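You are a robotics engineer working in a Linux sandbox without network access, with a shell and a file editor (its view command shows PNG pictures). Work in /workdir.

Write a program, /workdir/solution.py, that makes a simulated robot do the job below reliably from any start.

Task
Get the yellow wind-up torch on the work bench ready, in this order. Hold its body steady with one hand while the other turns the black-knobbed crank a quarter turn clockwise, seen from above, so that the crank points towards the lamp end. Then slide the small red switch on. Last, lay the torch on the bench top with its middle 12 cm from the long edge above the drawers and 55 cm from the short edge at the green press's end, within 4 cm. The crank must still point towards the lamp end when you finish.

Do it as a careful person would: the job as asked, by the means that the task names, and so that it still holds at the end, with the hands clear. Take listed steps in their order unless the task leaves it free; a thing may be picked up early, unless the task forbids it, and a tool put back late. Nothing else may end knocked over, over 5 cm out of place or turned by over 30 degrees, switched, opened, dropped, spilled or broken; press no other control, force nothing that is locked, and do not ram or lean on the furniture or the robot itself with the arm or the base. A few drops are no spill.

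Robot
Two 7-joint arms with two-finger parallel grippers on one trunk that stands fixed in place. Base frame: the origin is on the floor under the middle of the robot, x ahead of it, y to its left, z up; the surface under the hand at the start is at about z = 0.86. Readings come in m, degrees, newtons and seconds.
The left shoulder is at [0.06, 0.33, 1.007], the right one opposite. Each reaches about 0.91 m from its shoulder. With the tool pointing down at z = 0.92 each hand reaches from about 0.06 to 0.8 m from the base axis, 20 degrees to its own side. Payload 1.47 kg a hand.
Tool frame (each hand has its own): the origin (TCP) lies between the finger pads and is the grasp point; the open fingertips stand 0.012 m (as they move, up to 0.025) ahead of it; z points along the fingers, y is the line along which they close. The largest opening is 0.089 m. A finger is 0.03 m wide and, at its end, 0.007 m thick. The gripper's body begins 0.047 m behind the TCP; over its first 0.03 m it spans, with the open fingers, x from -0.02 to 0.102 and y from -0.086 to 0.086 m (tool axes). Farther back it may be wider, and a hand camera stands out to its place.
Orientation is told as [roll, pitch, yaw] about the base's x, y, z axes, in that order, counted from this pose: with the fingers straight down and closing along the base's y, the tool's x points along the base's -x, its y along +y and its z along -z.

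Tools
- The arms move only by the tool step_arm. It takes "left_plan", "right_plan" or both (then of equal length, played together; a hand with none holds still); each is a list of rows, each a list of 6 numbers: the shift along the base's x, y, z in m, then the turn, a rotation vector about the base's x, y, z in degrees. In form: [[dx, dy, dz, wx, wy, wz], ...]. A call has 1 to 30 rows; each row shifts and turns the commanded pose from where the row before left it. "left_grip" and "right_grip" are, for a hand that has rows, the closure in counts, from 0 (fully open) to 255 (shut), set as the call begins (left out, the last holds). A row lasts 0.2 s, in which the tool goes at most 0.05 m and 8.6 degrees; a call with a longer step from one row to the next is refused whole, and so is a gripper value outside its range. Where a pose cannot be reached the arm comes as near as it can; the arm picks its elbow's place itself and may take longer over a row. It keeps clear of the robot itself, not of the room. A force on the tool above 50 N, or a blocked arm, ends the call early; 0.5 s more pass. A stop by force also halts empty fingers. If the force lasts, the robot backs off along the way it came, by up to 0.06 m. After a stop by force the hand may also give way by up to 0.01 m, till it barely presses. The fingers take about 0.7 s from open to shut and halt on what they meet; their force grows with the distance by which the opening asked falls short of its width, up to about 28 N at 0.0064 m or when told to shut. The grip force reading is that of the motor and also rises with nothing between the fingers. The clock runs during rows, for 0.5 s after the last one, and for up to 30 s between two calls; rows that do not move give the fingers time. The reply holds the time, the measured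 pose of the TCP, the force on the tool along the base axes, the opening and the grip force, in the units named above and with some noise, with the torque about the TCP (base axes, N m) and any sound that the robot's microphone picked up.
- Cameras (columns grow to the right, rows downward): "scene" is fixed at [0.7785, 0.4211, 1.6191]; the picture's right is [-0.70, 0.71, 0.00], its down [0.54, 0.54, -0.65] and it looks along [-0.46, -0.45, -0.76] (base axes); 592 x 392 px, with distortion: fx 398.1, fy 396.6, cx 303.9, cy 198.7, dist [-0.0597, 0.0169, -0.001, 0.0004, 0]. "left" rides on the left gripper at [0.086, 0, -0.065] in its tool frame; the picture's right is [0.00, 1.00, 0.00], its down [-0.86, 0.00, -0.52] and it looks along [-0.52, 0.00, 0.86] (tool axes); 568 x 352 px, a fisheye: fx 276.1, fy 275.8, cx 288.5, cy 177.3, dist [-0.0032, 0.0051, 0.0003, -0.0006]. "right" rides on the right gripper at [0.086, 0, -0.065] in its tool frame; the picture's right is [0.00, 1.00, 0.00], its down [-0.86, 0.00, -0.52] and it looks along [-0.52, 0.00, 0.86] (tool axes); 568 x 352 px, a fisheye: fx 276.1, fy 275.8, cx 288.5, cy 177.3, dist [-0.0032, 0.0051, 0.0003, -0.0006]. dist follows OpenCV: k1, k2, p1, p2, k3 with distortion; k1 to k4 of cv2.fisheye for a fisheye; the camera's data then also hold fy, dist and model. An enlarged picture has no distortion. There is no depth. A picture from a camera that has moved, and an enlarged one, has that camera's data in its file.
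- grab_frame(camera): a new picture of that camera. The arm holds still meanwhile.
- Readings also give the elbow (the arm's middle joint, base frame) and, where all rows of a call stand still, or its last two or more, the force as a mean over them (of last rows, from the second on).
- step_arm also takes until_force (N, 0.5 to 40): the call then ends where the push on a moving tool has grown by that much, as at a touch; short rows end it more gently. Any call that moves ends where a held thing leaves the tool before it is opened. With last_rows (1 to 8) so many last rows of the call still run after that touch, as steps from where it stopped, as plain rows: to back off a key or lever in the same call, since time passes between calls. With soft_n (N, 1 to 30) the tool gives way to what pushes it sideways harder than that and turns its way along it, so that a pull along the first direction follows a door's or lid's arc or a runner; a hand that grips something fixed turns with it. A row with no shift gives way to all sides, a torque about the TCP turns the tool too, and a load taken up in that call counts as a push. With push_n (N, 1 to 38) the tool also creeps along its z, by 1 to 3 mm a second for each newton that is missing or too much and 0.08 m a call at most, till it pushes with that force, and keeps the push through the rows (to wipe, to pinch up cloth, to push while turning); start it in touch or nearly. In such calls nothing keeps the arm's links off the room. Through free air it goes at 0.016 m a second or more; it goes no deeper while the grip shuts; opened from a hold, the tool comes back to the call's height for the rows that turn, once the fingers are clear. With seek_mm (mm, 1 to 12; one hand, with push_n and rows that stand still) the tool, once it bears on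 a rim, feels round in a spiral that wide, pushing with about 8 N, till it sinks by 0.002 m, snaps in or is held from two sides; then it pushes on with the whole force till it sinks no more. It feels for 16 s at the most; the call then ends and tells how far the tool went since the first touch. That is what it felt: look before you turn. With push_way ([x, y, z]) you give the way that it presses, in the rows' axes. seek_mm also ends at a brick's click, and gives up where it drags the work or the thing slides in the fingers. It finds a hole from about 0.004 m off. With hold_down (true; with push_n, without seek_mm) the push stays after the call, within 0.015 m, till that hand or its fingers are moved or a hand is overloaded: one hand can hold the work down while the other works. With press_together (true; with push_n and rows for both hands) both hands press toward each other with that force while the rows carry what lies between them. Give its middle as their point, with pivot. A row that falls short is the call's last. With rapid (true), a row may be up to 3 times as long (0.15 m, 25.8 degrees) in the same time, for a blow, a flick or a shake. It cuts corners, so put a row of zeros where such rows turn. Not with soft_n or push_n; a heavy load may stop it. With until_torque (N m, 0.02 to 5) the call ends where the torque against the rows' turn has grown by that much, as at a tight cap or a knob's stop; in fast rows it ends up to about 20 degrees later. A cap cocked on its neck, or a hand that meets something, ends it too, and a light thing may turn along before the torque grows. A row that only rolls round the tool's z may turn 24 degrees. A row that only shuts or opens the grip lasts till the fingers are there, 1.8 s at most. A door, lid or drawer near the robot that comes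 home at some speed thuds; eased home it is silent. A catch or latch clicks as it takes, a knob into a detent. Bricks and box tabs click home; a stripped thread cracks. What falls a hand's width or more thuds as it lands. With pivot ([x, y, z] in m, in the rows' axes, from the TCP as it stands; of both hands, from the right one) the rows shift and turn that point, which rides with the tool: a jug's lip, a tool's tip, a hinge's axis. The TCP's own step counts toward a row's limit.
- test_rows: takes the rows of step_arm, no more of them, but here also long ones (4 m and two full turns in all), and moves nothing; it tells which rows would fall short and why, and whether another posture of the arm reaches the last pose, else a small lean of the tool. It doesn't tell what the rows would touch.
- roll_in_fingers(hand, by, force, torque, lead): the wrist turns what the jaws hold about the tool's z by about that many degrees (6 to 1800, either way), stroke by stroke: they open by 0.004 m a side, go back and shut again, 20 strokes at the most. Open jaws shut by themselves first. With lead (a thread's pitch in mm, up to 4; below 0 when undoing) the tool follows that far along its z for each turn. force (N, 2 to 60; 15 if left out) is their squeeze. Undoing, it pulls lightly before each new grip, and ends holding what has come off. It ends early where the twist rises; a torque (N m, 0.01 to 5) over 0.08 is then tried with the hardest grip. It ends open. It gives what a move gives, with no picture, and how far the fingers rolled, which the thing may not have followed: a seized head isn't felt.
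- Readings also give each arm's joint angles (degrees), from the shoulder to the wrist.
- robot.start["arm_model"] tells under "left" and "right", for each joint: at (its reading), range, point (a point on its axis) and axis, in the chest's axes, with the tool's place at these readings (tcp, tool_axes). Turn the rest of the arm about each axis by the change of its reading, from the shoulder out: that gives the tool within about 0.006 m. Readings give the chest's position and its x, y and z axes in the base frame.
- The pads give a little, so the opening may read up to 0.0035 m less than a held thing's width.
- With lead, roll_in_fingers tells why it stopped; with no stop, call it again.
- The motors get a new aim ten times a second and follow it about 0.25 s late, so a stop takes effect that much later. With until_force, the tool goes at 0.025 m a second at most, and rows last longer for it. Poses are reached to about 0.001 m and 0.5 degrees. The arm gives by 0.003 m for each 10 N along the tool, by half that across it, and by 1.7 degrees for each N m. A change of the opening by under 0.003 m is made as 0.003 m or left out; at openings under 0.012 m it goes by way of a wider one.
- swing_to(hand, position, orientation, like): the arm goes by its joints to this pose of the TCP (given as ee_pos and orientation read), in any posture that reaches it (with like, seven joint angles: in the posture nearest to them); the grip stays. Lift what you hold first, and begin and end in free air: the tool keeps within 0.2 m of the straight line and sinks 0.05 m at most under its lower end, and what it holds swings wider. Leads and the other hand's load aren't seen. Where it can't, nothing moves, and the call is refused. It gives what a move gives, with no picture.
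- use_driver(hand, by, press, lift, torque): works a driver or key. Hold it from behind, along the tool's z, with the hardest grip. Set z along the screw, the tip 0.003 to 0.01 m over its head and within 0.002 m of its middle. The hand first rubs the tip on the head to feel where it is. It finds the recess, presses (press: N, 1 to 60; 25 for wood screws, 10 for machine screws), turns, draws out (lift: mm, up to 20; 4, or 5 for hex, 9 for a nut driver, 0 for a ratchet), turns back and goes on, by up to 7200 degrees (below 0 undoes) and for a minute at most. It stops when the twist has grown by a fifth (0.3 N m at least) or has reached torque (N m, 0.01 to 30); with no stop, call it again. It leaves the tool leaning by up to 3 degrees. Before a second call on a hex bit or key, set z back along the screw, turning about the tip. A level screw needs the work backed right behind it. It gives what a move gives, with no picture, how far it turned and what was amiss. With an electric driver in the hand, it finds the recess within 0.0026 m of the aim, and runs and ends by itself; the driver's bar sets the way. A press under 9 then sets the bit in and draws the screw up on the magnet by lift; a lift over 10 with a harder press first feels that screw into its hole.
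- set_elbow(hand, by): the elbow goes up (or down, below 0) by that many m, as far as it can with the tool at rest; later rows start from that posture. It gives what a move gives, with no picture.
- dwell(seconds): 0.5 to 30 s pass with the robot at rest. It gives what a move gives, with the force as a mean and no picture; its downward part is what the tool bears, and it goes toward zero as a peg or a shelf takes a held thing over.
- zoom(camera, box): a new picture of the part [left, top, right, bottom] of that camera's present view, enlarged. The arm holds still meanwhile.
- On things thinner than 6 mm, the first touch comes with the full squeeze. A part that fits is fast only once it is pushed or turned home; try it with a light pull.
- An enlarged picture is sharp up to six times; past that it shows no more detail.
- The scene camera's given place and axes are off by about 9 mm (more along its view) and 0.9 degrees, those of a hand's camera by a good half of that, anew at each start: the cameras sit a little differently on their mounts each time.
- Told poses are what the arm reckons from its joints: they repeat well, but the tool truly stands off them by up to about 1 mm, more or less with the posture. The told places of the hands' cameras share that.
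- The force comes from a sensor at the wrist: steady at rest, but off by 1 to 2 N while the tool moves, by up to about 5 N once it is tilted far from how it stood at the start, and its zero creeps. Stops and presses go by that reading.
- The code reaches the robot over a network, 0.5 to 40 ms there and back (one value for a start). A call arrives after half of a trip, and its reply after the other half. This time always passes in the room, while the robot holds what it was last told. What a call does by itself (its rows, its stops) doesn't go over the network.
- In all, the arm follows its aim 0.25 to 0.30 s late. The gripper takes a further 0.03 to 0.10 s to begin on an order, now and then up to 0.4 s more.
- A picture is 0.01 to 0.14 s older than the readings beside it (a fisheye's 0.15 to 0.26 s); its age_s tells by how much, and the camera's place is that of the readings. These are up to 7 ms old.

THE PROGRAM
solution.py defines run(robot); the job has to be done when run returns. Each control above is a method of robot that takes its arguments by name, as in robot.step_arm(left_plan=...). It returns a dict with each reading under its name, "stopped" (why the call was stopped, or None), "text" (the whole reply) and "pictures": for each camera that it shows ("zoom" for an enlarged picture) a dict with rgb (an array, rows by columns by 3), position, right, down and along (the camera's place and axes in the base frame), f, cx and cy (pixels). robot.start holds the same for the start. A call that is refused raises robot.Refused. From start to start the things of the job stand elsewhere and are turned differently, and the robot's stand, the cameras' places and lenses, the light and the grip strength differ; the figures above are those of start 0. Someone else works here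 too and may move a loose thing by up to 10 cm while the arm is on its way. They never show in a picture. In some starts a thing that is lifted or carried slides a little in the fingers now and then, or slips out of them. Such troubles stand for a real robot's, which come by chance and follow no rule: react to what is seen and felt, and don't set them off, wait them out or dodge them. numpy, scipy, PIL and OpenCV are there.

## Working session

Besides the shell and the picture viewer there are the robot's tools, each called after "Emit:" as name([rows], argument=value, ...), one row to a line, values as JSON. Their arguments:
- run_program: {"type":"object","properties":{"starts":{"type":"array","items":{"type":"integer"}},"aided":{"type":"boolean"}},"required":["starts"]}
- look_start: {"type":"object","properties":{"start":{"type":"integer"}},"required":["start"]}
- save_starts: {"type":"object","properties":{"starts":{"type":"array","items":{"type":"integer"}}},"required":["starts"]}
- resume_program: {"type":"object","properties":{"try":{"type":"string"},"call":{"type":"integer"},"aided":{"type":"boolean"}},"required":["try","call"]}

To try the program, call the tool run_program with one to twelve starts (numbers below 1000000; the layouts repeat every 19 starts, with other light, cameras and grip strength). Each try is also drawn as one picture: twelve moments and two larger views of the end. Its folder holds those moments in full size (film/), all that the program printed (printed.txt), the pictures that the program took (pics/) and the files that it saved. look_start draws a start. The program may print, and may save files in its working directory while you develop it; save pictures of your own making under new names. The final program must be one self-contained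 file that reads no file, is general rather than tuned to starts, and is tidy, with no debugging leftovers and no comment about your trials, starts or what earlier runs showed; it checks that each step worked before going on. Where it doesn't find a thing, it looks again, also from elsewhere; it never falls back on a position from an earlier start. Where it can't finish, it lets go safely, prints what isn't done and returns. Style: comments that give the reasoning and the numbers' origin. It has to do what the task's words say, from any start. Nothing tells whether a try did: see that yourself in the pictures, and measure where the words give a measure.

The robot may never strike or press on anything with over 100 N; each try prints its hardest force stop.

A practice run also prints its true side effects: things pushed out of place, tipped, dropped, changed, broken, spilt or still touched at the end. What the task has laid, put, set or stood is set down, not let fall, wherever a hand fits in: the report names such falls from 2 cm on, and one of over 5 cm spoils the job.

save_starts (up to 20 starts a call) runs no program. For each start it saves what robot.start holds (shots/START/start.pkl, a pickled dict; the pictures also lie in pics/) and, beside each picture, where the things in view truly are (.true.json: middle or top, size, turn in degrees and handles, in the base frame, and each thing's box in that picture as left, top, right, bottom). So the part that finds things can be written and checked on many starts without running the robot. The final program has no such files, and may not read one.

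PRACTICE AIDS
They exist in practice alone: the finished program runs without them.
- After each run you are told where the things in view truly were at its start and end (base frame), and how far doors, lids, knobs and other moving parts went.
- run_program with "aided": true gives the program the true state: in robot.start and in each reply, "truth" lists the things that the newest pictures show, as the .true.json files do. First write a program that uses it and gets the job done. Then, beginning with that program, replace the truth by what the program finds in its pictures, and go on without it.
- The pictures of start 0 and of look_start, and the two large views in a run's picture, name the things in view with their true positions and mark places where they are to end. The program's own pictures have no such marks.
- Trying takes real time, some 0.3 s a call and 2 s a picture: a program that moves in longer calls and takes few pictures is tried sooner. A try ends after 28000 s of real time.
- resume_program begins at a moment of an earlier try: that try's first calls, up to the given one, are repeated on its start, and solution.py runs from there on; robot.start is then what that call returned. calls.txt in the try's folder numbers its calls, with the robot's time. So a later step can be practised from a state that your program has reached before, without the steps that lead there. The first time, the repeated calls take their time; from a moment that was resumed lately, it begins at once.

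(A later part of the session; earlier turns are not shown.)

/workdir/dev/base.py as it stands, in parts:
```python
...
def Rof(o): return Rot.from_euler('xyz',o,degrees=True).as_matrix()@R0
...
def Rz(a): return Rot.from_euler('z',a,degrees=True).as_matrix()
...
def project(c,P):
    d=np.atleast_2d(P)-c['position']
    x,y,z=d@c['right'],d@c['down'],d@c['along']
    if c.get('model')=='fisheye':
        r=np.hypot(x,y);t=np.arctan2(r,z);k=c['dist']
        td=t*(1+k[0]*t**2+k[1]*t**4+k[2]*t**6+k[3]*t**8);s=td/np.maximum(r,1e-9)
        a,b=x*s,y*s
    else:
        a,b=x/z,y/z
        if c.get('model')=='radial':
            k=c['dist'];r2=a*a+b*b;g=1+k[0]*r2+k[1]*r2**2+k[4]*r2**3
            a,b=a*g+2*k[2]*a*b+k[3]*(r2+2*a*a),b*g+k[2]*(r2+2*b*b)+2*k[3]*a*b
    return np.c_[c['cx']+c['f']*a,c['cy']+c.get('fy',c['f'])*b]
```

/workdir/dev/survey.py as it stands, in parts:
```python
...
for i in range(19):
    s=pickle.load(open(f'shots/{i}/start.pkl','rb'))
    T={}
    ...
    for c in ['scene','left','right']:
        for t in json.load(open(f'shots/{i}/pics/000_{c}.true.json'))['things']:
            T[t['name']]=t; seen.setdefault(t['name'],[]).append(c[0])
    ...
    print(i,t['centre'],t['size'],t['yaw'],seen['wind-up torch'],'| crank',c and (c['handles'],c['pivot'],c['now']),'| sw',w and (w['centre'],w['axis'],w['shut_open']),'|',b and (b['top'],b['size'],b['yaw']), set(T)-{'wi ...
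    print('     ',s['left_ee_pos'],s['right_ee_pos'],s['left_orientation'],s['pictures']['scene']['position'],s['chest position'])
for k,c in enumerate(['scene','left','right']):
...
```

Emit:
run_program(starts=[9], aided=true)

```text
start 9: the program ran to its end; ended at 39 s after 34 calls; force stops 0; side effects: none; picture: runs/003_start9/film.png
truly, at the start (base frame, m): wind-up torch middle [0.449, 0.03, 0.883], turned 78.0 degrees; torch crank middle [0.48, 0.052, 0.917], turned to 0.0 degrees (shut 0.0, open 360.0); torch switch middle [0.45, -0.006, 0.904], slid to -0.0 (shut 0.0, open 0.012); bench top top [0.958, 0.527, 0.86], turned 45.0 degrees; kitchen scale tare button middle [0.593, -0.388, 0.879], slid to -0.0 (shut 0.0, open 0.002)
truly, at the end (base frame, m): wind-up torch middle [0.449, 0.03, 0.883], turned 78.0 degrees; torch crank middle [0.48, 0.052, 0.917], turned to 0.0 degrees (shut 0.0, open 360.0); torch switch middle [0.45, -0.006, 0.904], slid to -0.0 (shut 0.0, open 0.012); bench top top [0.958, 0.527, 0.86], turned 45.0 degrees; soap scrap middle [0.721, 0.0, 0.868], turned 37.0 degrees; soap scrap middle [0.757, 0.035, 0.868], turned 45.0 degrees; soap scrap dish middle [0.757, 0.035, 0.867], turned -132.0 degrees; soap press lever middle [0.823, -0.273, 1.205], turned to -0.0 degrees (shut 0.0, open 85.0); press ram middle [0.838, -0.216, 1.039], slid to -0.0 (shut 0.0, open 0.08); soap scrap middle [0.792, 0.071, 0.868], turned 53.0 degrees; kitchen scale tare button middle [0.593, -0.388, 0.879], slid to -0.0 (shut 0.0, open 0.002)
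truly, parts that move: torch crank turns from 0 (shut) to 360 (open) degrees: 0 at the start, 0 to 0 on the way, 0 at the end; torch switch slides from 0 (shut) to 12 (open) mm: -0 at the start, -0 to -0 on the way, -0 at the end; kitchen scale tare button slides from 0 (shut) to 2 (open) mm: -0 at the start, -0 to -0 on the way, -0 at the end; soap press lever turns from 0 (shut) to 85 (open) degrees: -0 at the start, -0 to -0 on the way, -0 at the end; press ram slides from 0 (shut) to 80 (open) mm: -0 at the start, -0 to -0 on the way, -0 at the end; bench far right top drawer slides from 0 (shut) to 347 (open) mm: 0 at the start, 0 to 0 on the way, 0 at the end
] [178.6, 79.8, -91.2] F [-0.2, 0.0, -0.8] T [-0.11, 0.0, 0.04] w 0.0887 0.1 q [86.7, -47.9, -82.1, 134.1, 63.2, 62.3, -122.9] None []
[0.47       0.22894625 1.19340634] [-2.08107247e-16 -9.37231720e-01 -3.62762599e-01]
right t 15.6 [0.4698, -0.079, 1.1727] [0.1, -0.2, -90.3] F [-0.3, 0.3, -0.2] T [-0.05, -0.04, 0.0] w 0.0 22.1 q [50.8, 5.0, -20.8, 77.2, 1.6, 98.1, -59.5] None []
right t 16.7 [0.4697, -0.079, 1.1729] [0.1, -0.1, -90.1] F [-0.1, 0.4, -0.1] T [-0.05, -0.02, 0.01] w 0.0 22.7 q [50.8, 4.9, -20.8, 77.3, 1.6, 98.0, -59.7] None []
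right t 19.0 [0.4697, -0.079, 1.1729] [0.1, -0.1, -90.1] F [0.0, 0.3, -0.1] T [-0.04, 0.0, 0.0] w 0.054 0.0 q [50.8, 4.9, -20.8, 77.3, 1.6, 98.0, -59.7] None []
right t 21.2 [0.4697, -0.079, 1.1729] [0.1, -0.1, -90.1] F [-0.1, 0.1, 0.1] T [-0.02, -0.02, 0.0] w 0.0887 0.0 q [50.8, 4.9, -20.8, 77.3, 1.6, 98.0, -59.7] None []
right t 24.3 [0.4699, -0.0805, 1.1733] [0.0, 0.0, 0.0] F [0.2, 0.0, -0.1] T [0.01, 0.03, -0.01] w 0.0 22.3 q [45.4, 4.8, -15.2, 77.2, 1.2, 98.2, -149.6] None []
right t 25.4 [0.4698, -0.0804, 1.1728] [-0.1, 0.0, 0.1] F [0.2, 0.1, 0.3] T [-0.02, 0.02, -0.01] w 0.0 22.1 q [45.4, 4.7, -15.2, 77.3, 1.2, 98.1, -149.7] None []
right t 27.2 [0.4698, -0.0804, 1.1728] [-0.1, 0.0, 0.1] F [0.1, 0.2, 0.0] T [-0.03, 0.01, -0.01] w 0.01 0.1 q [45.4, 4.7, -15.2, 77.3, 1.2, 98.1, -149.7] None []
right t 29.0 [0.4698, -0.0804, 1.1728] [-0.1, 0.0, 0.1] F [0.1, 0.1, 0.1] T [-0.02, 0.01, -0.01] w 0.0187 0.1 q [45.4, 4.7, -15.2, 77.3, 1.2, 98.1, -149.7] None []
right t 30.7 [0.4698, -0.0804, 1.1728] [-0.1, 0.0, 0.1] F [-0.1, 0.0, 0.2] T [0.0, -0.01, 0.0] w 0.03 0.0 q [45.4, 4.7, -15.2, 77.3, 1.2, 98.1, -149.7] None []
right t 32.5 [0.4698, -0.0804, 1.1728] [-0.1, 0.0, 0.1] F [0.2, 0.2, -0.1] T [-0.02, 0.03, -0.01] w 0.04 0.0 q [45.4, 4.7, -15.2, 77.3, 1.2, 98.1, -149.7] None []
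right t 34.2 [0.4698, -0.0804, 1.1728] [-0.1, 0.0, 0.1] F [0.0, -0.1, -0.2] T [0.02, -0.01, -0.01] w 0.0508 0.0 q [45.4, 4.7, -15.2, 77.3, 1.2, 98.1, -149.7] None []
right t 35.9 [0.4698, -0.0804, 1.1728] [-0.1, 0.0, 0.1] F [-0.3, 0.3, -0.1] T [-0.04, -0.04, 0.0] w 0.0607 0.0 q [45.4, 4.7, -15.2, 77.3, 1.2, 98.1, -149.7] None []
right t 37.7 [0.4698, -0.0804, 1.1728] [-0.1, 0.0, 0.1] F [0.0, 0.1, 0.1] T [-0.01, 0.0, -0.01] w 0.072 0.0 q [45.4, 4.7, -15.2, 77.3, 1.2, 98.1, -149.7] None []
right t 39.4 [0.4698, -0.0804, 1.1728] [-0.1, 0.0, 0.1] F [0.2, 0.2, 0.0] T [-0.02, 0.02, -0.01] w 0.082 0.0 q [45.4, 4.7, -15.2, 77.3, 1.2, 98.1, -149.7] None []
```

```bash
cd /workdir; head -14 runs/003_start9/printed.txt; python3 -c "
import pickle,cv2,numpy as np,sys
sys.path.insert(0,'dev')
from base import *
S=pickle.load(open('runs/003_start9/shots.pkl','rb'))
ims=[]
for n,g,z,box in S:
    c=z['pictures']['zoom'];im=c['rgb'];print(n,im.shape,box)
    P=np.array(z['right_ee_pos'])
    # rectify on the plane y=P.y, 4 px per mm
    xs=np.arange(-80,80,0.25)/1000; zs=np.arange(130,-40,-0.25)/1000
    X,Z=np.meshgrid(xs,zs)
    yy=0.015 if 'face' in n or n=='closed_tip' else 0
    u=project(c,np.c_[X.ravel(),X.ravel()*0+yy*0.5,Z.ravel()]+P).astype(np.float32)
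    o=cv2.remap(im,u[:,0].reshape(X.shape),u[:,1].reshape(X.shape),cv2.INTER_LINEAR)
    o=(255*(o/255.)**0.55).astype(np.uint8)
    for k in range(-80,80,10): cv2.line(o,((k+80)*4,0),((k+80)*4,680),(0,255,0) if k else (255,0,0),1)
    for k in range(-40,130,10): cv2.line(o,(0,(130-k)*4),(640,(130-k)*4),(0,255,0) if k else (255,0,0),1)
    ims.append(o)
cv2.imwrite('view/close.png',np.vstack([np.hstack(ims[:3]),np.hstack(ims[3:6])])[...,::-1])
"
```

```text
right t 1.3 [0.4702, -0.1501, 1.1499] [0.0, 0.1, 0.0] F [0.0, 0.1, -0.4] T [-0.03, 0.0, -0.01] w 0.0887 0.0 q [51.1, -4.1, -25.9, 90.9, -1.8, 92.9, -154.8] None []
right t 2.4 [0.4697, -0.1504, 1.1503] [0.0, 0.0, 0.0] F [0.0, 0.0, 0.0] T [0.0, 0.01, 0.0] w 0.0887 0.1 q [51.1, -4.3, -25.9, 91.0, -1.9, 92.8, -154.8] None []
left t 5.4 [0.471, 0.2505, 1.1498] [0.2, 0.0, 90.2] F [0.2, 0.1, 0.3] T [-0.03, 0.01, 0.01] w 0.0887 0.1 q [54.2, -12.1, -37.0, 96.7, -7.2, 93.2, -72.4] None []
left t 6.5 [0.4708, 0.2504, 1.1501] [0.1, 0.0, 90.1] F [0.1, 0.4, 0.0] T [-0.06, -0.01, 0.0] w 0.0887 0.0 q [54.2, -12.2, -36.9, 96.8, -7.2, 93.1, -72.4] None []
left axes [[-0.   -0.52  0.86]
 [-1.    0.    0.  ]
 [-0.   -0.86 -0.52]]
left t 8.7 [0.4696, 0.1494, 1.099] [-0.3, 58.8, 89.7] F [-0.4, 0.2, 0.0] T [-0.02, -0.04, 0.07] w 0.0887 0.1 q [68.3, -28.2, -58.7, 126.2, 38.7, 62.3, -96.4] None []
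left t 9.8 [0.4694, 0.1501, 1.0994] [-0.4, 58.7, 89.7] F [-0.4, 0.1, -0.3] T [-0.04, -0.04, 0.07] w 0.0887 0.1 q [68.1, -28.3, -58.5, 126.3, 38.6, 62.3, -96.3] None []
[0.47       0.1614226  1.20719386] [-1.04215321e-16 -4.69344080e-01 -8.88659741e-01]
left t 11.5 [0.47, 0.1491, 1.1198] [178.8, 79.7, -91.1] F [-0.4, -0.1, -0.5] T [-0.07, 0.01, 0.07] w 0.0887 0.1 q [86.8, -48.0, -82.2, 134.1, 63.2, 62.4, -123.0] None []
left t 12.7 [0.4701, 0.1496, 1.1197] [178.6, 79.8, -91.2] F [-0.2, 0.0, -0.8] T [-0.11, 0.0, 0.04] w 0.0887 0.1 q [86.7, -47.9, -82.1, 134.1, 63.2, 62.3, -122.9] None []
[0.47       0.22894625 1.19340634] [-2.08107247e-16 -9.37231720e-01 -3.62762599e-01]
right t 15.6 [0.4698, -0.079, 1.1727] [0.1, -0.2, -90.3] F [-0.3, 0.3, -0.2] T [-0.05, -0.04, 0.0] w 0.0 22.1 q [50.8, 5.0, -20.8, 77.2, 1.6, 98.1, -59.5] None []
closed_face (568, 568, 3) [158, 0, 418, 197]Traceback (most recent call last):
  File "<string>", line 9, in <module>
    P=np.array(z['right_ee_pos'])
               ~^^^^^^^^^^^^^^^^
KeyError: 'right_ee_pos'
```

View /workdir/view/close.png

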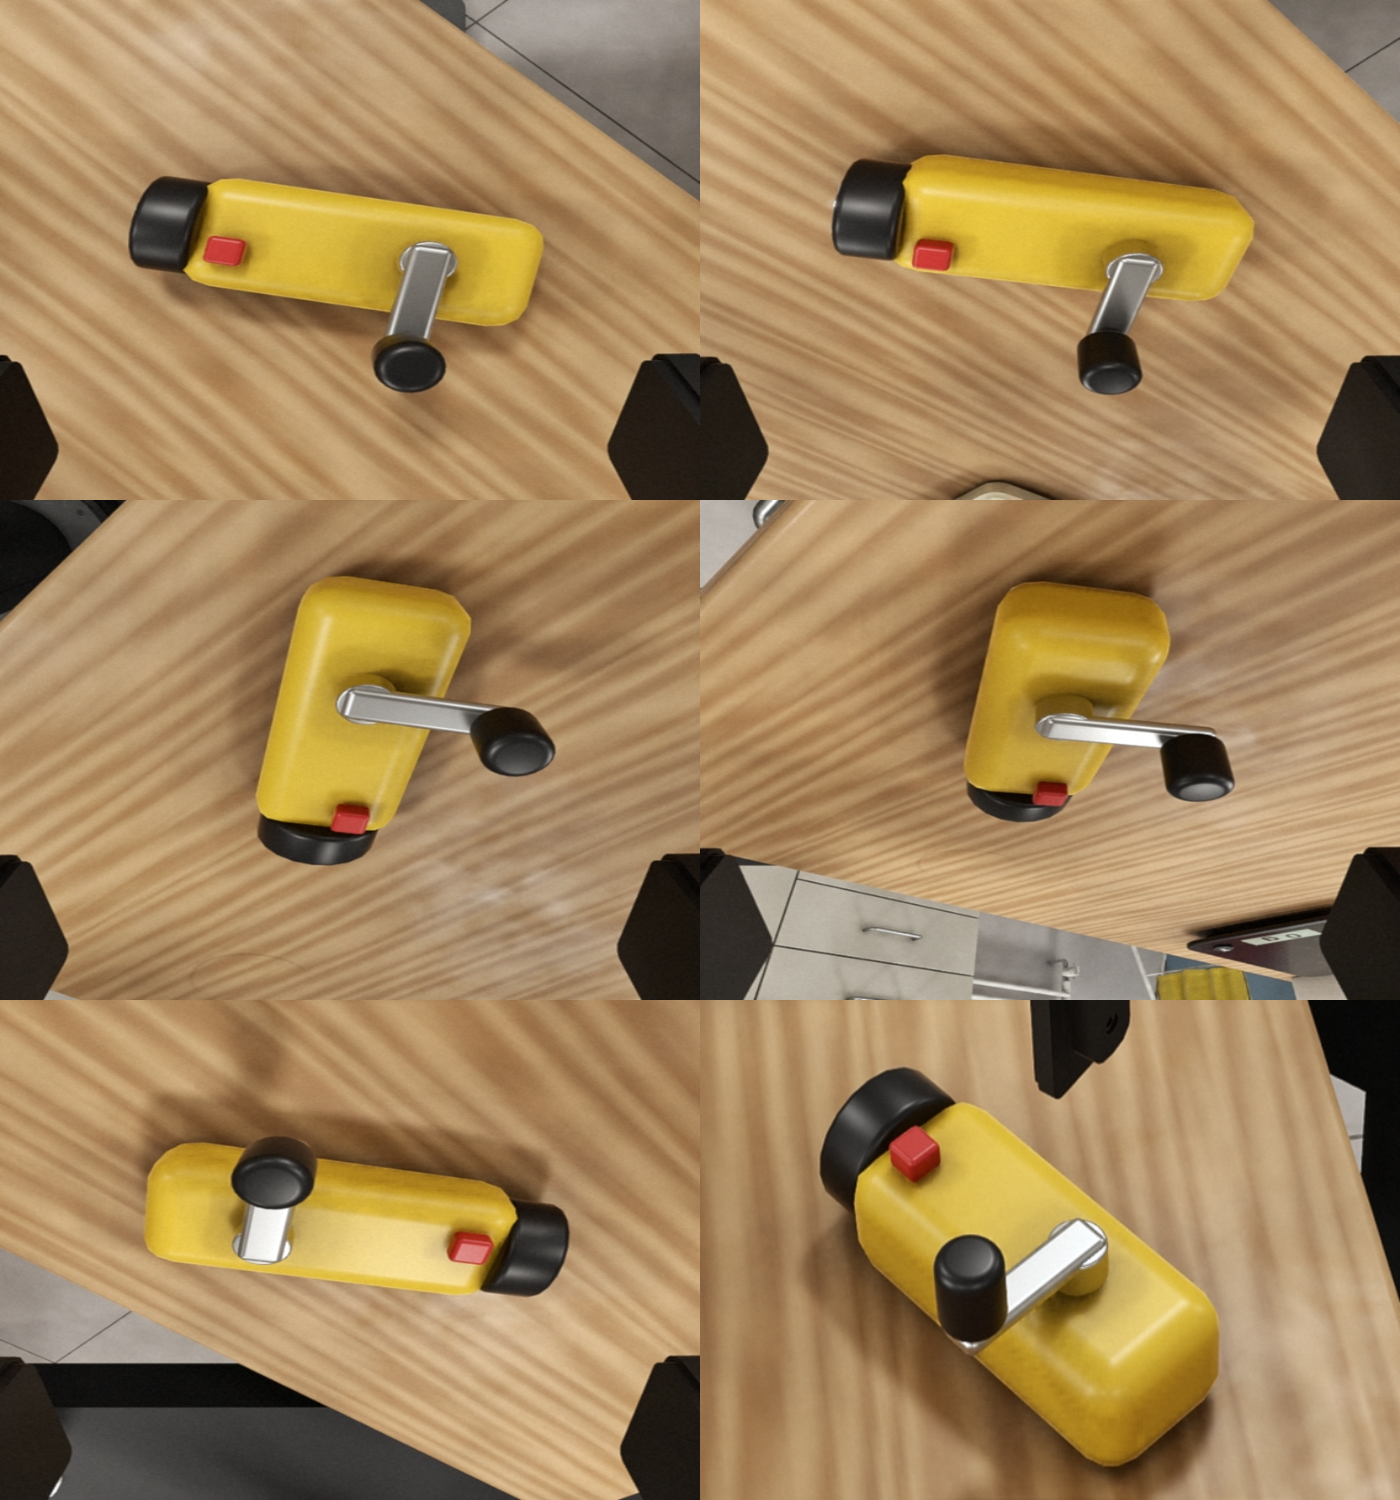

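```bash
cd /workdir; python3 -c "
import pickle,cv2,numpy as np,sys
sys.path.insert(0,'dev')
from base import *
S=pickle.load(open('runs/003_start9/shots.pkl','rb'))
ims=[]
print(S[0][1].keys(),S[0][2].keys())
for n,g,z,box in S:
    c=z['pictures']['zoom'];im=c['rgb'];print(n,im.shape,box)
    P=np.array([0.4697,-0.08,1.1729])
    xs=np.arange(-80,80,0.25)/1000; zs=np.arange(130,-40,-0.25)/1000
    X,Z=np.meshgrid(xs,zs)
    yy=0.015 if 'face' in n or n=='closed_tip' else 0
    u=project(c,np.c_[X.ravel(),X.ravel()*0+yy*0.5,Z.ravel()]+P).astype(np.float32)
    o=cv2.remap(im,u[:,0].reshape(X.shape),u[:,1].reshape(X.shape),cv2.INTER_LINEAR)
    o=(255*(o/255.)**0.55).astype(np.uint8)
    for k in range(-80,80,10): cv2.line(o,((k+80)*4,0),((k+80)*4,680),(0,255,0) if k else (255,0,0),1)
    for k in range(-40,130,10): cv2.line(o,(0,(130-k)*4),(640,(130-k)*4),(0,255,0) if k else (255,0,0),1)
    ims.append(o)
cv2.imwrite('view/fingers.png',np.vstack([np.hstack(ims[:3]),np.hstack(ims[3:6])])[...,::-1])
"
```

```text
dict_keys(['stopped', 'text', 'taken', 'truth', 'pictures']) dict_keys(['stopped', 'text', '1.70 times; it has an f, cx and cy of its own', 'truth', 'pictures'])
closed_face (568, 568, 3) [158, 0, 418, 197]
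closed_tip (568, 568, 3) [228, 33, 348, 153]
half_face (568, 568, 3) [158, 0, 418, 197]
open_face (568, 568, 3) [158, 0, 418, 197]
closed_side (568, 568, 3) [158, 0, 418, 197]
closed_side_tip (568, 568, 3) [228, 33, 348, 153]
```

View /workdir/view/fingers.png

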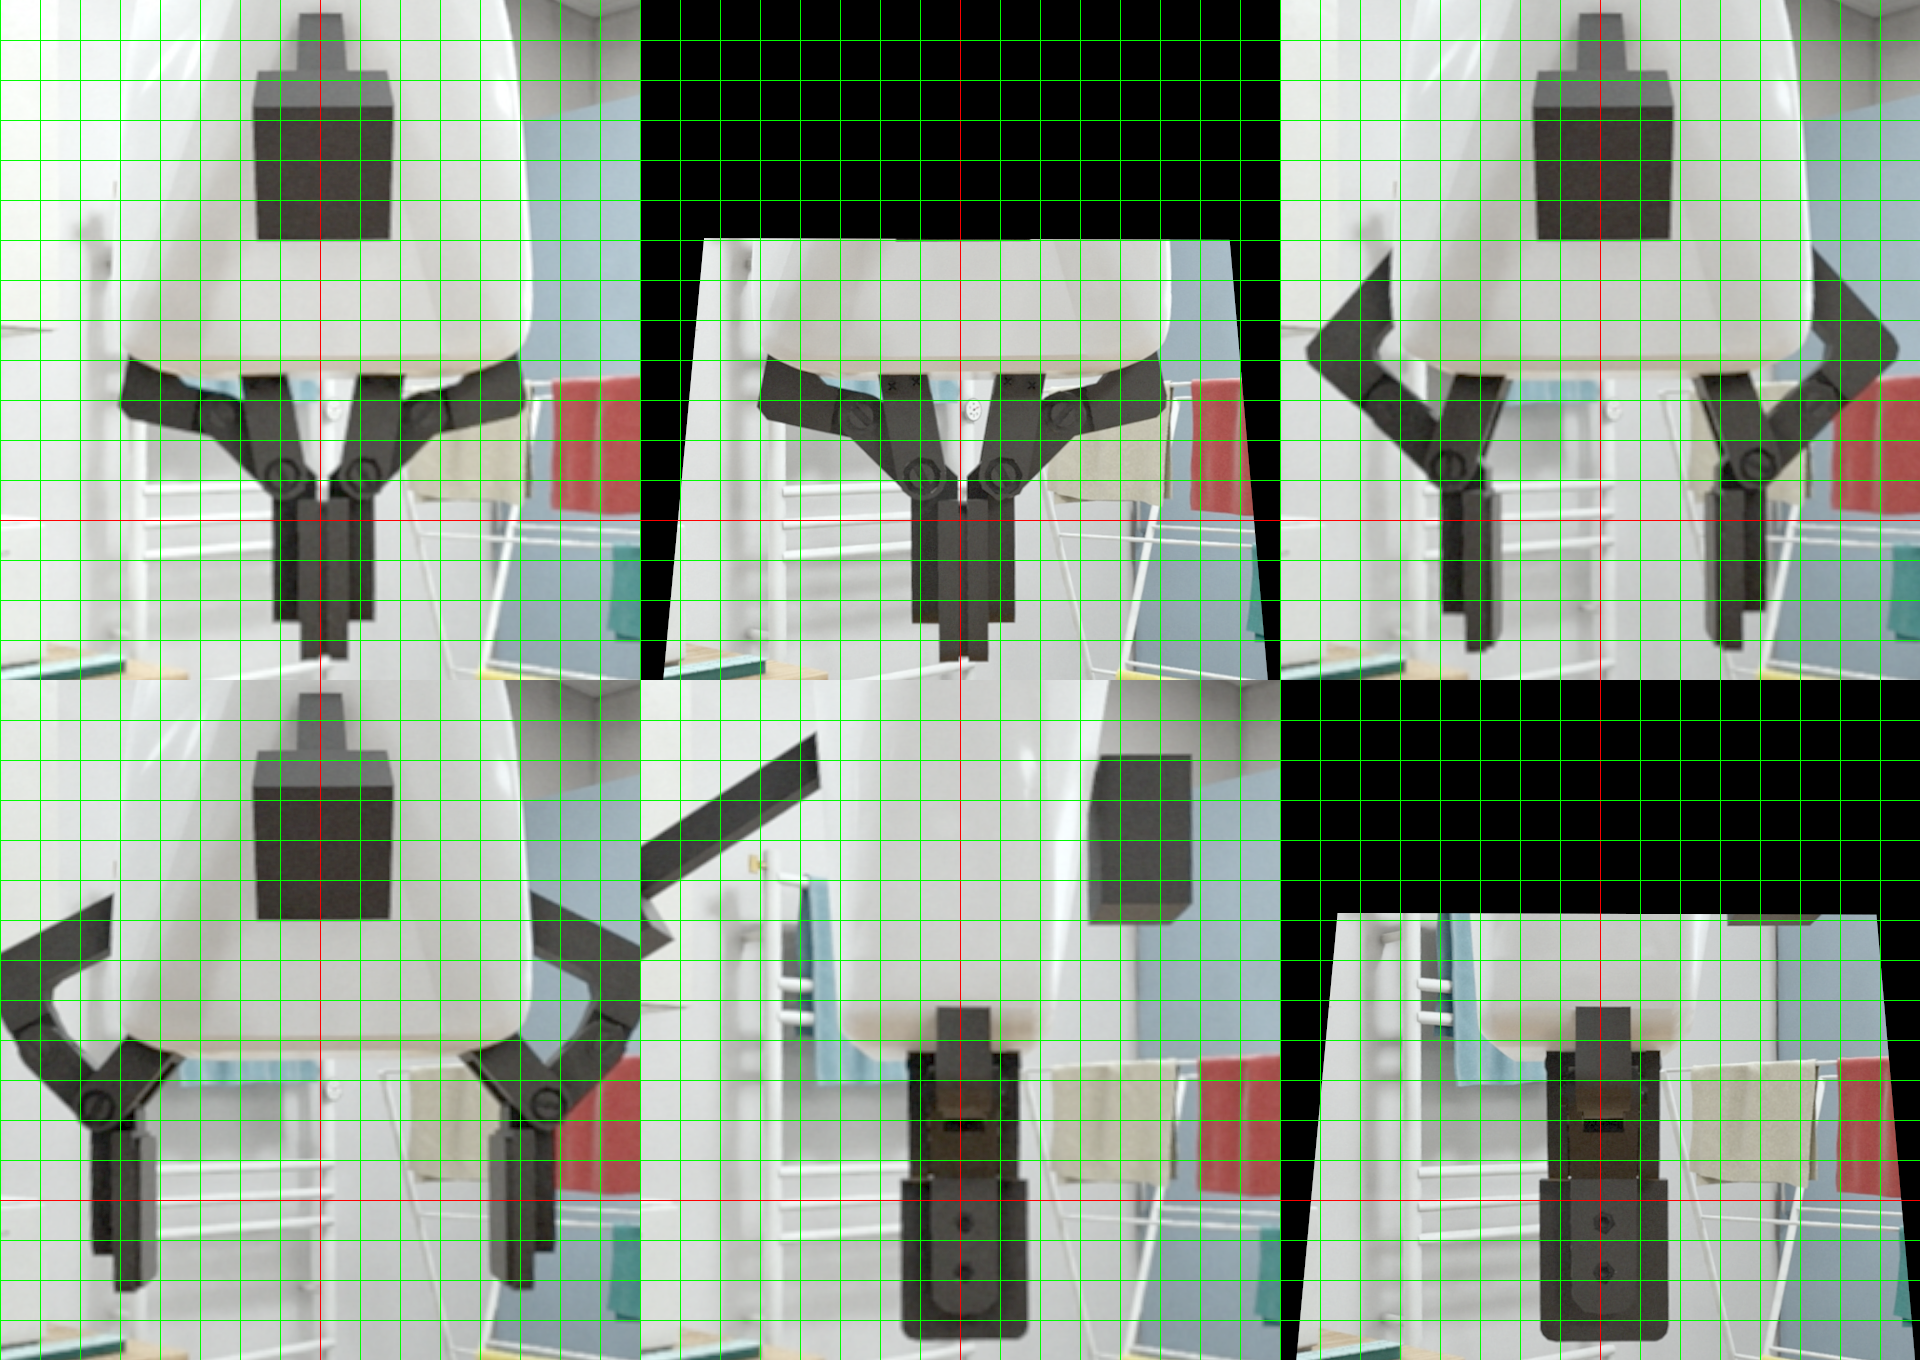

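```bash
cd /workdir; cat > dev/col.py <<'E'
import pickle,cv2,numpy as np,sys,json
sys.path.insert(0,'dev')
from base import *
S=pickle.load(open('runs/002_start9/shots.pkl','rb'))
rows=[]
for n,g,z,box in S[:5]:
    im=z['pictures']['zoom']['rgb'][100:470]
    f=cv2.GaussianBlur(im.astype(np.float32),(0,0),1.0)
    R,G,Bc=f[...,0],f[...,1],f[...,2]
    yel=(G-Bc)/(R+G+Bc+20)
    red=(R-G)/(R+G+Bc+20)
    v=f.max(2)
    cm=lambda a,lo,hi: cv2.applyColorMap(np.clip((a-lo)/(hi-lo)*255,0,255).astype(np.uint8),cv2.COLORMAP_JET)[...,::-1]
    rows.append(np.hstack([im,cm(yel,0,0.4),cm(red,0,0.5),cm(v,0,255)]))
cv2.imwrite('view/col.png',cv2.resize(np.vstack(rows),None,fx=0.8,fy=0.8)[...,::-1])
E
python3 dev/col.py
```

```text
(no output)
```

View /workdir/view/col.png

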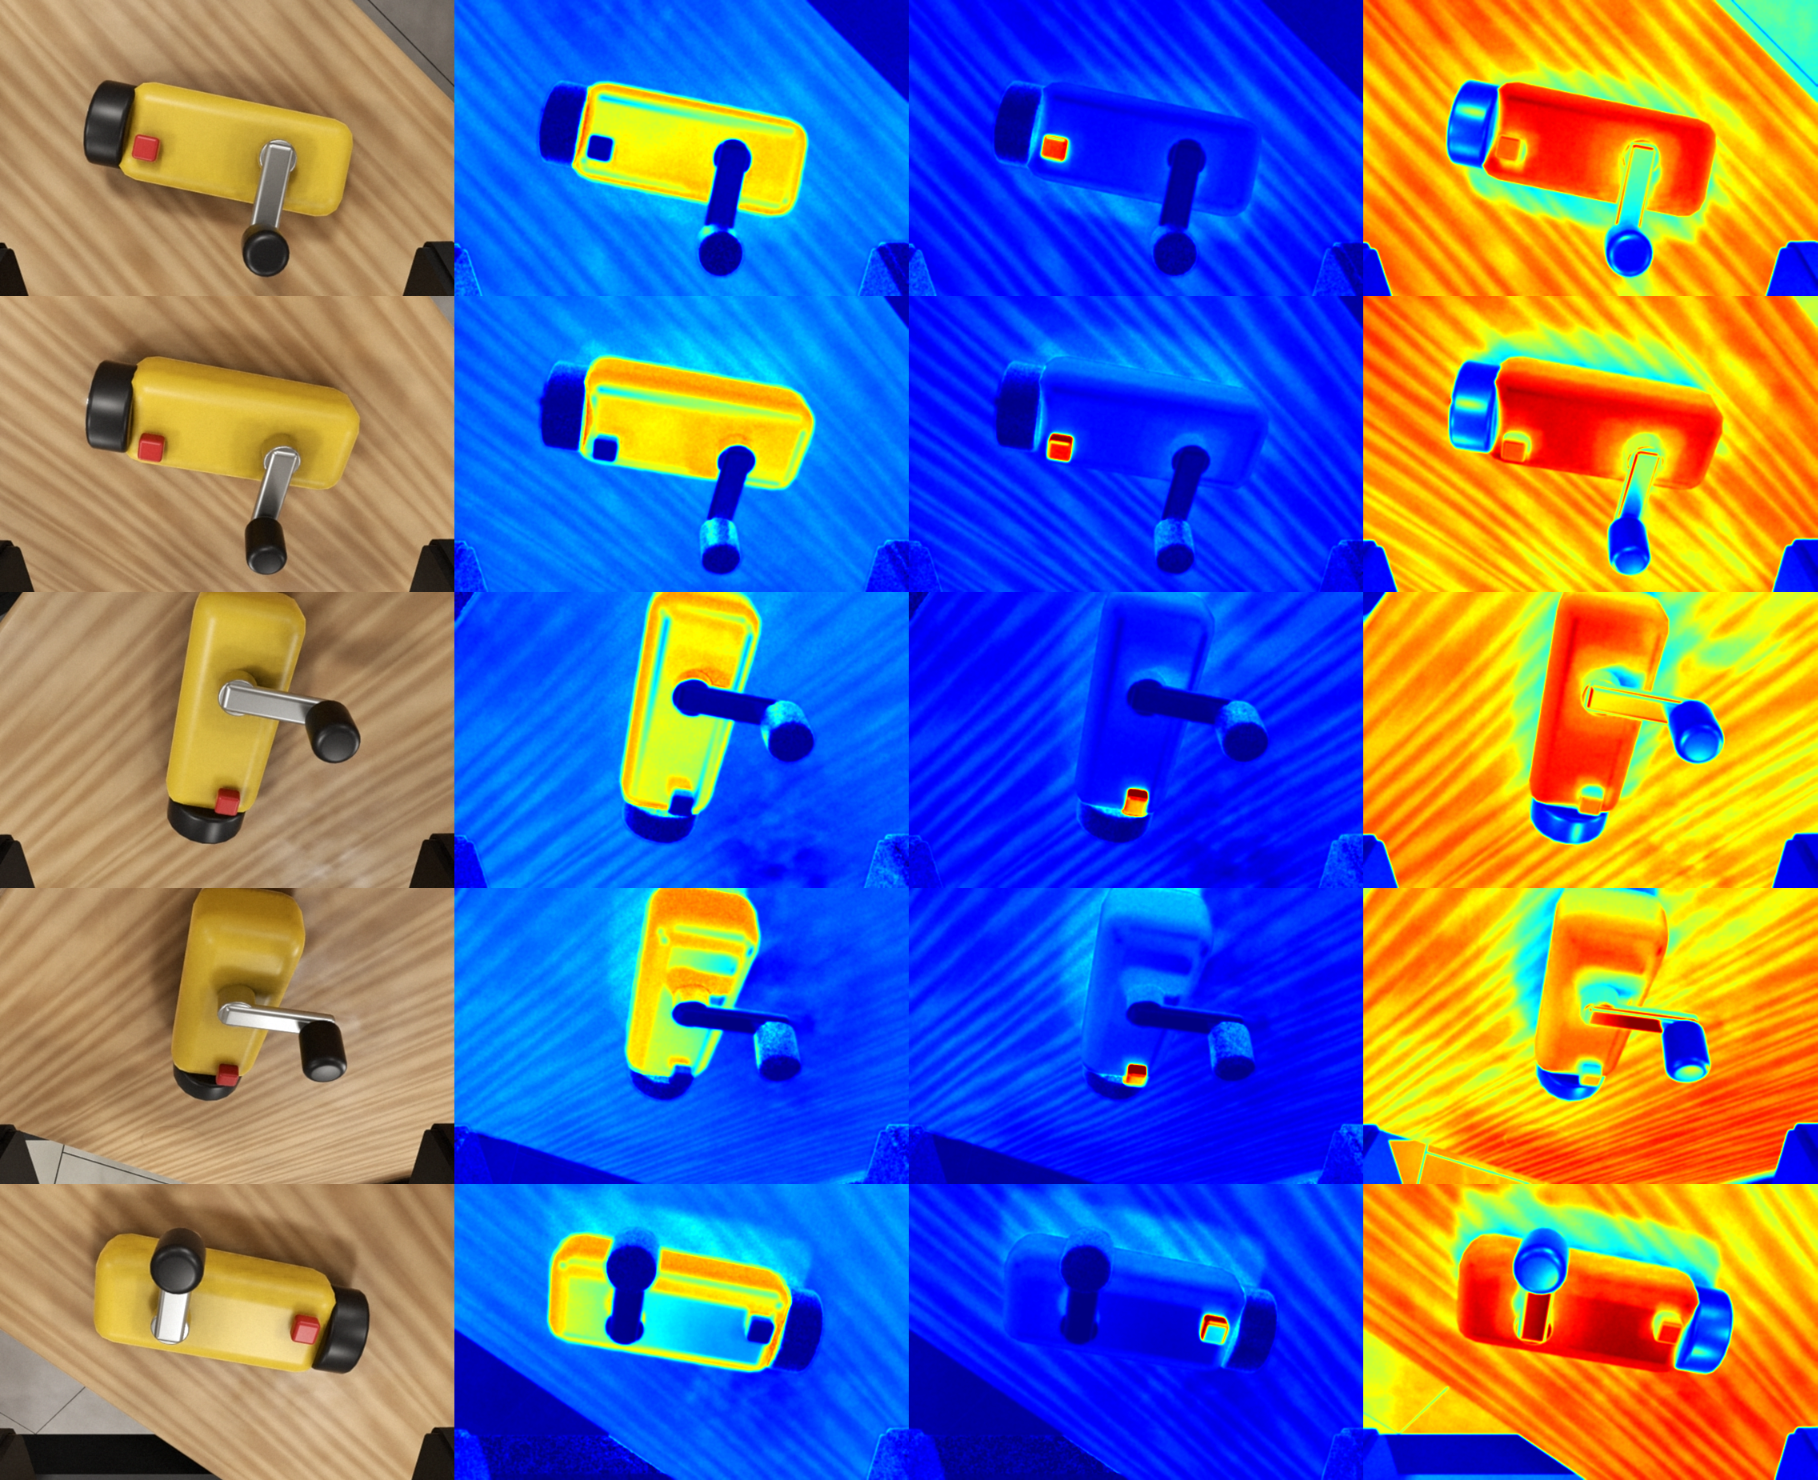

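Emit:
save_starts(starts=[19,20,21,22,23,24,25,26,27,28,29,30,31,32,33,34,35,36,37,38])

```text
shots/19: start.pkl, pics/000_scene.true.json, pics/000_right.true.json, pics/000_left.true.json
shots/20: start.pkl, pics/000_scene.true.json, pics/000_right.true.json, pics/000_left.true.json
shots/21: start.pkl, pics/000_scene.true.json, pics/000_right.true.json, pics/000_left.true.json
shots/22: start.pkl, pics/000_scene.true.json, pics/000_right.true.json, pics/000_left.true.json
shots/23: start.pkl, pics/000_scene.true.json, pics/000_right.true.json, pics/000_left.true.json
shots/24: start.pkl, pics/000_scene.true.json, pics/000_right.true.json, pics/000_left.true.json
shots/25: start.pkl, pics/000_scene.true.json, pics/000_right.true.json, pics/000_left.true.json
shots/26: start.pkl, pics/000_scene.true.json, pics/000_right.true.json, pics/000_left.true.json
shots/27: start.pkl, pics/000_scene.true.json, pics/000_right.true.json, pics/000_left.true.json
shots/28: start.pkl, pics/000_scene.true.json, pics/000_right.true.json, pics/000_left.true.json
shots/29: start.pkl, pics/000_scene.true.json, pics/000_right.true.json, pics/000_left.true.json
shots/30: start.pkl, pics/000_scene.true.json, pics/000_right.true.json, pics/000_left.true.json
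shots/31: start.pkl, pics/000_scene.true.json, pics/000_right.true.json, pics/000_left.true.json
shots/32: start.pkl, pics/000_scene.true.json, pics/000_right.true.json, pics/000_left.true.json
shots/33: start.pkl, pics/000_scene.true.json, pics/000_right.true.json, pics/000_left.true.json
shots/34: start.pkl, pics/000_scene.true.json, pics/000_right.true.json, pics/000_left.true.json
shots/35: start.pkl, pics/000_scene.true.json, pics/000_right.true.json, pics/000_left.true.json
shots/36: start.pkl, pics/000_scene.true.json, pics/000_right.true.json, pics/000_left.true.json
shots/37: start.pkl, pics/000_scene.true.json, pics/000_right.true.json, pics/000_left.true.json
shots/38: start.pkl, pics/000_scene.true.json, pics/000_right.true.json, pics/000_left.true.json
```

Emit:
save_starts(starts=[39,40,41,42,43,44,45,46,47,48,49,50,51,52,53,54,55,56,57,58])

```text
shots/39: start.pkl, pics/000_scene.true.json, pics/000_right.true.json, pics/000_left.true.json
shots/40: start.pkl, pics/000_scene.true.json, pics/000_right.true.json, pics/000_left.true.json
shots/41: start.pkl, pics/000_scene.true.json, pics/000_right.true.json, pics/000_left.true.json
shots/42: start.pkl, pics/000_scene.true.json, pics/000_right.true.json, pics/000_left.true.json
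shots/43: start.pkl, pics/000_scene.true.json, pics/000_right.true.json, pics/000_left.true.json
shots/44: start.pkl, pics/000_scene.true.json, pics/000_right.true.json, pics/000_left.true.json
shots/45: start.pkl, pics/000_scene.true.json, pics/000_right.true.json, pics/000_left.true.json
shots/46: start.pkl, pics/000_scene.true.json, pics/000_right.true.json, pics/000_left.true.json
shots/47: start.pkl, pics/000_scene.true.json, pics/000_right.true.json, pics/000_left.true.json
shots/48: start.pkl, pics/000_scene.true.json, pics/000_right.true.json, pics/000_left.true.json
shots/49: start.pkl, pics/000_scene.true.json, pics/000_right.true.json, pics/000_left.true.json
shots/50: start.pkl, pics/000_scene.true.json, pics/000_right.true.json, pics/000_left.true.json
shots/51: start.pkl, pics/000_scene.true.json, pics/000_right.true.json, pics/000_left.true.json
shots/52: start.pkl, pics/000_scene.true.json, pics/000_right.true.json, pics/000_left.true.json
shots/53: start.pkl, pics/000_scene.true.json, pics/000_right.true.json, pics/000_left.true.json
shots/54: start.pkl, pics/000_scene.true.json, pics/000_right.true.json, pics/000_left.true.json
shots/55: start.pkl, pics/000_scene.true.json, pics/000_right.true.json, pics/000_left.true.json
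shots/56: start.pkl, pics/000_scene.true.json, pics/000_right.true.json, pics/000_left.true.json
shots/57: start.pkl, pics/000_scene.true.json, pics/000_right.true.json, pics/000_left.true.json
shots/58: start.pkl, pics/000_scene.true.json, pics/000_right.true.json, pics/000_left.true.json
```

```bash
cd /workdir; cat > dev/col2.py <<'E'
import pickle,cv2,numpy as np,sys,json
sys.path.insert(0,'dev')
from base import *
tiles=[];st=[]
for i in range(59):
    s=pickle.load(open(f'shots/{i}/start.pkl','rb'))
    for c in ['left','right']:
        T={t['name']:t for t in json.load(open(f'shots/{i}/pics/000_{c}.true.json'))['things']}
        if 'wind-up torch' not in T: print('none',i,c);continue
        t=T['wind-up torch'];cam=s['pictures'][c]
        g=np.arange(-110,110,1.)/1000
        X,Y=np.meshgrid(g,-g*0.7);X=X[::1];
        P=np.c_[X.ravel(),Y.ravel(),X.ravel()*0+0.015]@Rz(t['yaw']).T+t['centre']
        u=project(cam,P).astype(np.float32)
        o=cv2.remap(cam['rgb'],u[:,0].reshape(X.shape),u[:,1].reshape(X.shape),cv2.INTER_LINEAR)
        o=cv2.resize(o,(170,120))
        f=o.astype(float);yel=(f[...,1]-f[...,2])/(f.sum(2)+20);red=(f[...,0]-f[...,1])/(f.sum(2)+20)
        st.append([i,c=='right',np.median(yel),np.percentile(yel,90),np.median(red),red.max(),np.median(f.max(2)),np.percentile(f.max(2),1),cam['f'],cam['rgb'].shape[1],cam['rgb'].shape[0]])
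        cv2.putText(o,f'{i}{c[0]}',(2,12),0,0.45,(0,0,255),1)
        tiles.append(o)
while len(tiles)%11: tiles.append(tiles[0]*0)
cv2.imwrite('view/tiles.png',np.vstack([np.hstack(tiles[j:j+11]) for j in range(0,len(tiles),11)])[...,::-1])
st=np.array(st);np.set_printoptions(precision=3,suppress=True,linewidth=150)
print(np.percentile(st[:,2:],[0,5,50,95,100],axis=0))
for i in range(0,59,4):
    s=pickle.load(open(f'shots/{i}/start.pkl','rb'))
    for c in ['left','scene']:
        cam=s['pictures'][c];print(i,c,cam['rgb'].shape,cam['f'],cam.get('model'),cam.get('dist'), (Rof(s['left_orientation']).T@(cam['position']-s['left_ee_pos'])).round(4) if c=='left' else '',(Rof(s['left_orientation']).T@cam['along']).round(3) if c=='left' else '')
E
python3 dev/col2.py
```

```text
[[  0.078   0.208   0.05    0.347 137.      0.    276.1   568.    352.   ]
 [  0.09    0.212   0.056   0.401 155.85    0.    276.1   568.    352.   ]
 [  0.1     0.24    0.079   0.47  184.     33.    276.1   568.    352.   ]
 [  0.11    0.252   0.096   0.584 211.3    41.15  276.1   568.    352.   ]
 [  0.121   0.259   0.158   0.649 242.     54.    276.1   568.    352.   ]]
0 left (352, 568, 3) 276.1 fisheye [-0.003  0.005  0.    -0.001] [ 0.087  0.    -0.064] [-0.517 -0.     0.856]
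0 scene (392, 592, 3) 398.1 radial [-0.06   0.017 -0.001  0.     0.   ]  
4 left (352, 568, 3) 276.1 fisheye [-0.003  0.005  0.    -0.001] [ 0.086  0.001 -0.064] [-0.517 -0.001  0.856]
4 scene (392, 592, 3) 454.7 radial [-0.06   0.017 -0.001  0.     0.   ]  
8 left (352, 568, 3) 276.1 fisheye [-0.003  0.005  0.    -0.001] [ 0.086 -0.001 -0.064] [-0.517 -0.001  0.856]
8 scene (392, 592, 3) 449.6 radial [-0.06   0.017 -0.001  0.     0.   ]  
12 left (352, 568, 3) 276.1 fisheye [-0.003  0.005  0.    -0.001] [ 0.086 -0.    -0.064] [-0.517 -0.002  0.856]
12 scene (392, 592, 3) 502.9 radial [-0.06   0.017 -0.001  0.     0.   ]  
16 left (352, 568, 3) 276.1 fisheye [-0.003  0.005  0.    -0.001] [ 0.086 -0.001 -0.064] [-0.516  0.     0.857]
16 scene (392, 592, 3) 448.4 radial [-0.06   0.017 -0.001  0.     0.   ]  
20 left (352, 568, 3) 276.1 fisheye [-0.003  0.005  0.    -0.001] [ 0.086  0.001 -0.065] [-0.518 -0.001  0.855]
20 scene (392, 592, 3) 502.9 radial [-0.06   0.017 -0.001  0.     0.   ]  
24 left (352, 568, 3) 276.1 fisheye [-0.003  0.005  0.    -0.001] [ 0.087 -0.    -0.065] [-0.518  0.     0.855]
24 scene (392, 592, 3) 415.8 radial [-0.06   0.017 -0.001  0.     0.   ]  
28 left (352, 568, 3) 276.1 fisheye [-0.003  0.005  0.    -0.001] [ 0.087 -0.    -0.064] [-0.517  0.001  0.856]
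28 scene (392, 592, 3) 502.9 radial [-0.06   0.017 -0.001  0.     0.   ]  
32 left (352, 568, 3) 276.1 fisheye [-0.003  0.005  0.    -0.001] [ 0.087  0.001 -0.064] [-0.517  0.001  0.856]
32 scene (392, 592, 3) 403.9 radial [-0.06   0.017 -0.001  0.     0.   ]  
36 left (352, 568, 3) 276.1 fisheye [-0.003  0.005  0.    -0.001] [ 0.086  0.001 -0.064] [-0.517  0.001  0.856]
36 scene (392, 592, 3) 502.9 radial [-0.06   0.017 -0.001  0.     0.   ]  
40 left (352, 568, 3) 276.1 fisheye [-0.003  0.005  0.    -0.001] [ 0.085  0.    -0.063] [-0.517 -0.     0.856]
40 scene (392, 592, 3) 502.9 radial [-0.06   0.017 -0.001  0.     0.   ]  
44 left (352, 568, 3) 276.1 fisheye [-0.003  0.005  0.    -0.001] [ 0.086  0.001 -0.065] [-0.518 -0.001  0.856]
44 scene (392, 592, 3) 391.9 radial [-0.06   0.017 -0.001  0.     0.   ]  
48 left (352, 568, 3) 276.1 fisheye [-0.003  0.005  0.    -0.001] [ 0.087 -0.    -0.064] [-0.517  0.     0.856]
48 scene (392, 592, 3) 502.9 radial [-0.06   0.017 -0.001  0.     0.   ]  
52 left (352, 568, 3) 276.1 fisheye [-0.003  0.005  0.    -0.001] [ 0.086  0.001 -0.065] [-0.516 -0.001  0.857]
52 scene (392, 592, 3) 412.5 radial [-0.06   0.017 -0.001  0.     0.   ]  
56 left (352, 568, 3) 276.1 fisheye [-0.003  0.005  0.    -0.001] [ 0.087 -0.    -0.065] [-0.517  0.     0.856]
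56 scene (392, 592, 3) 502.9 radial [-0.06   0.017 -0.001  0.     0.   ]  
```

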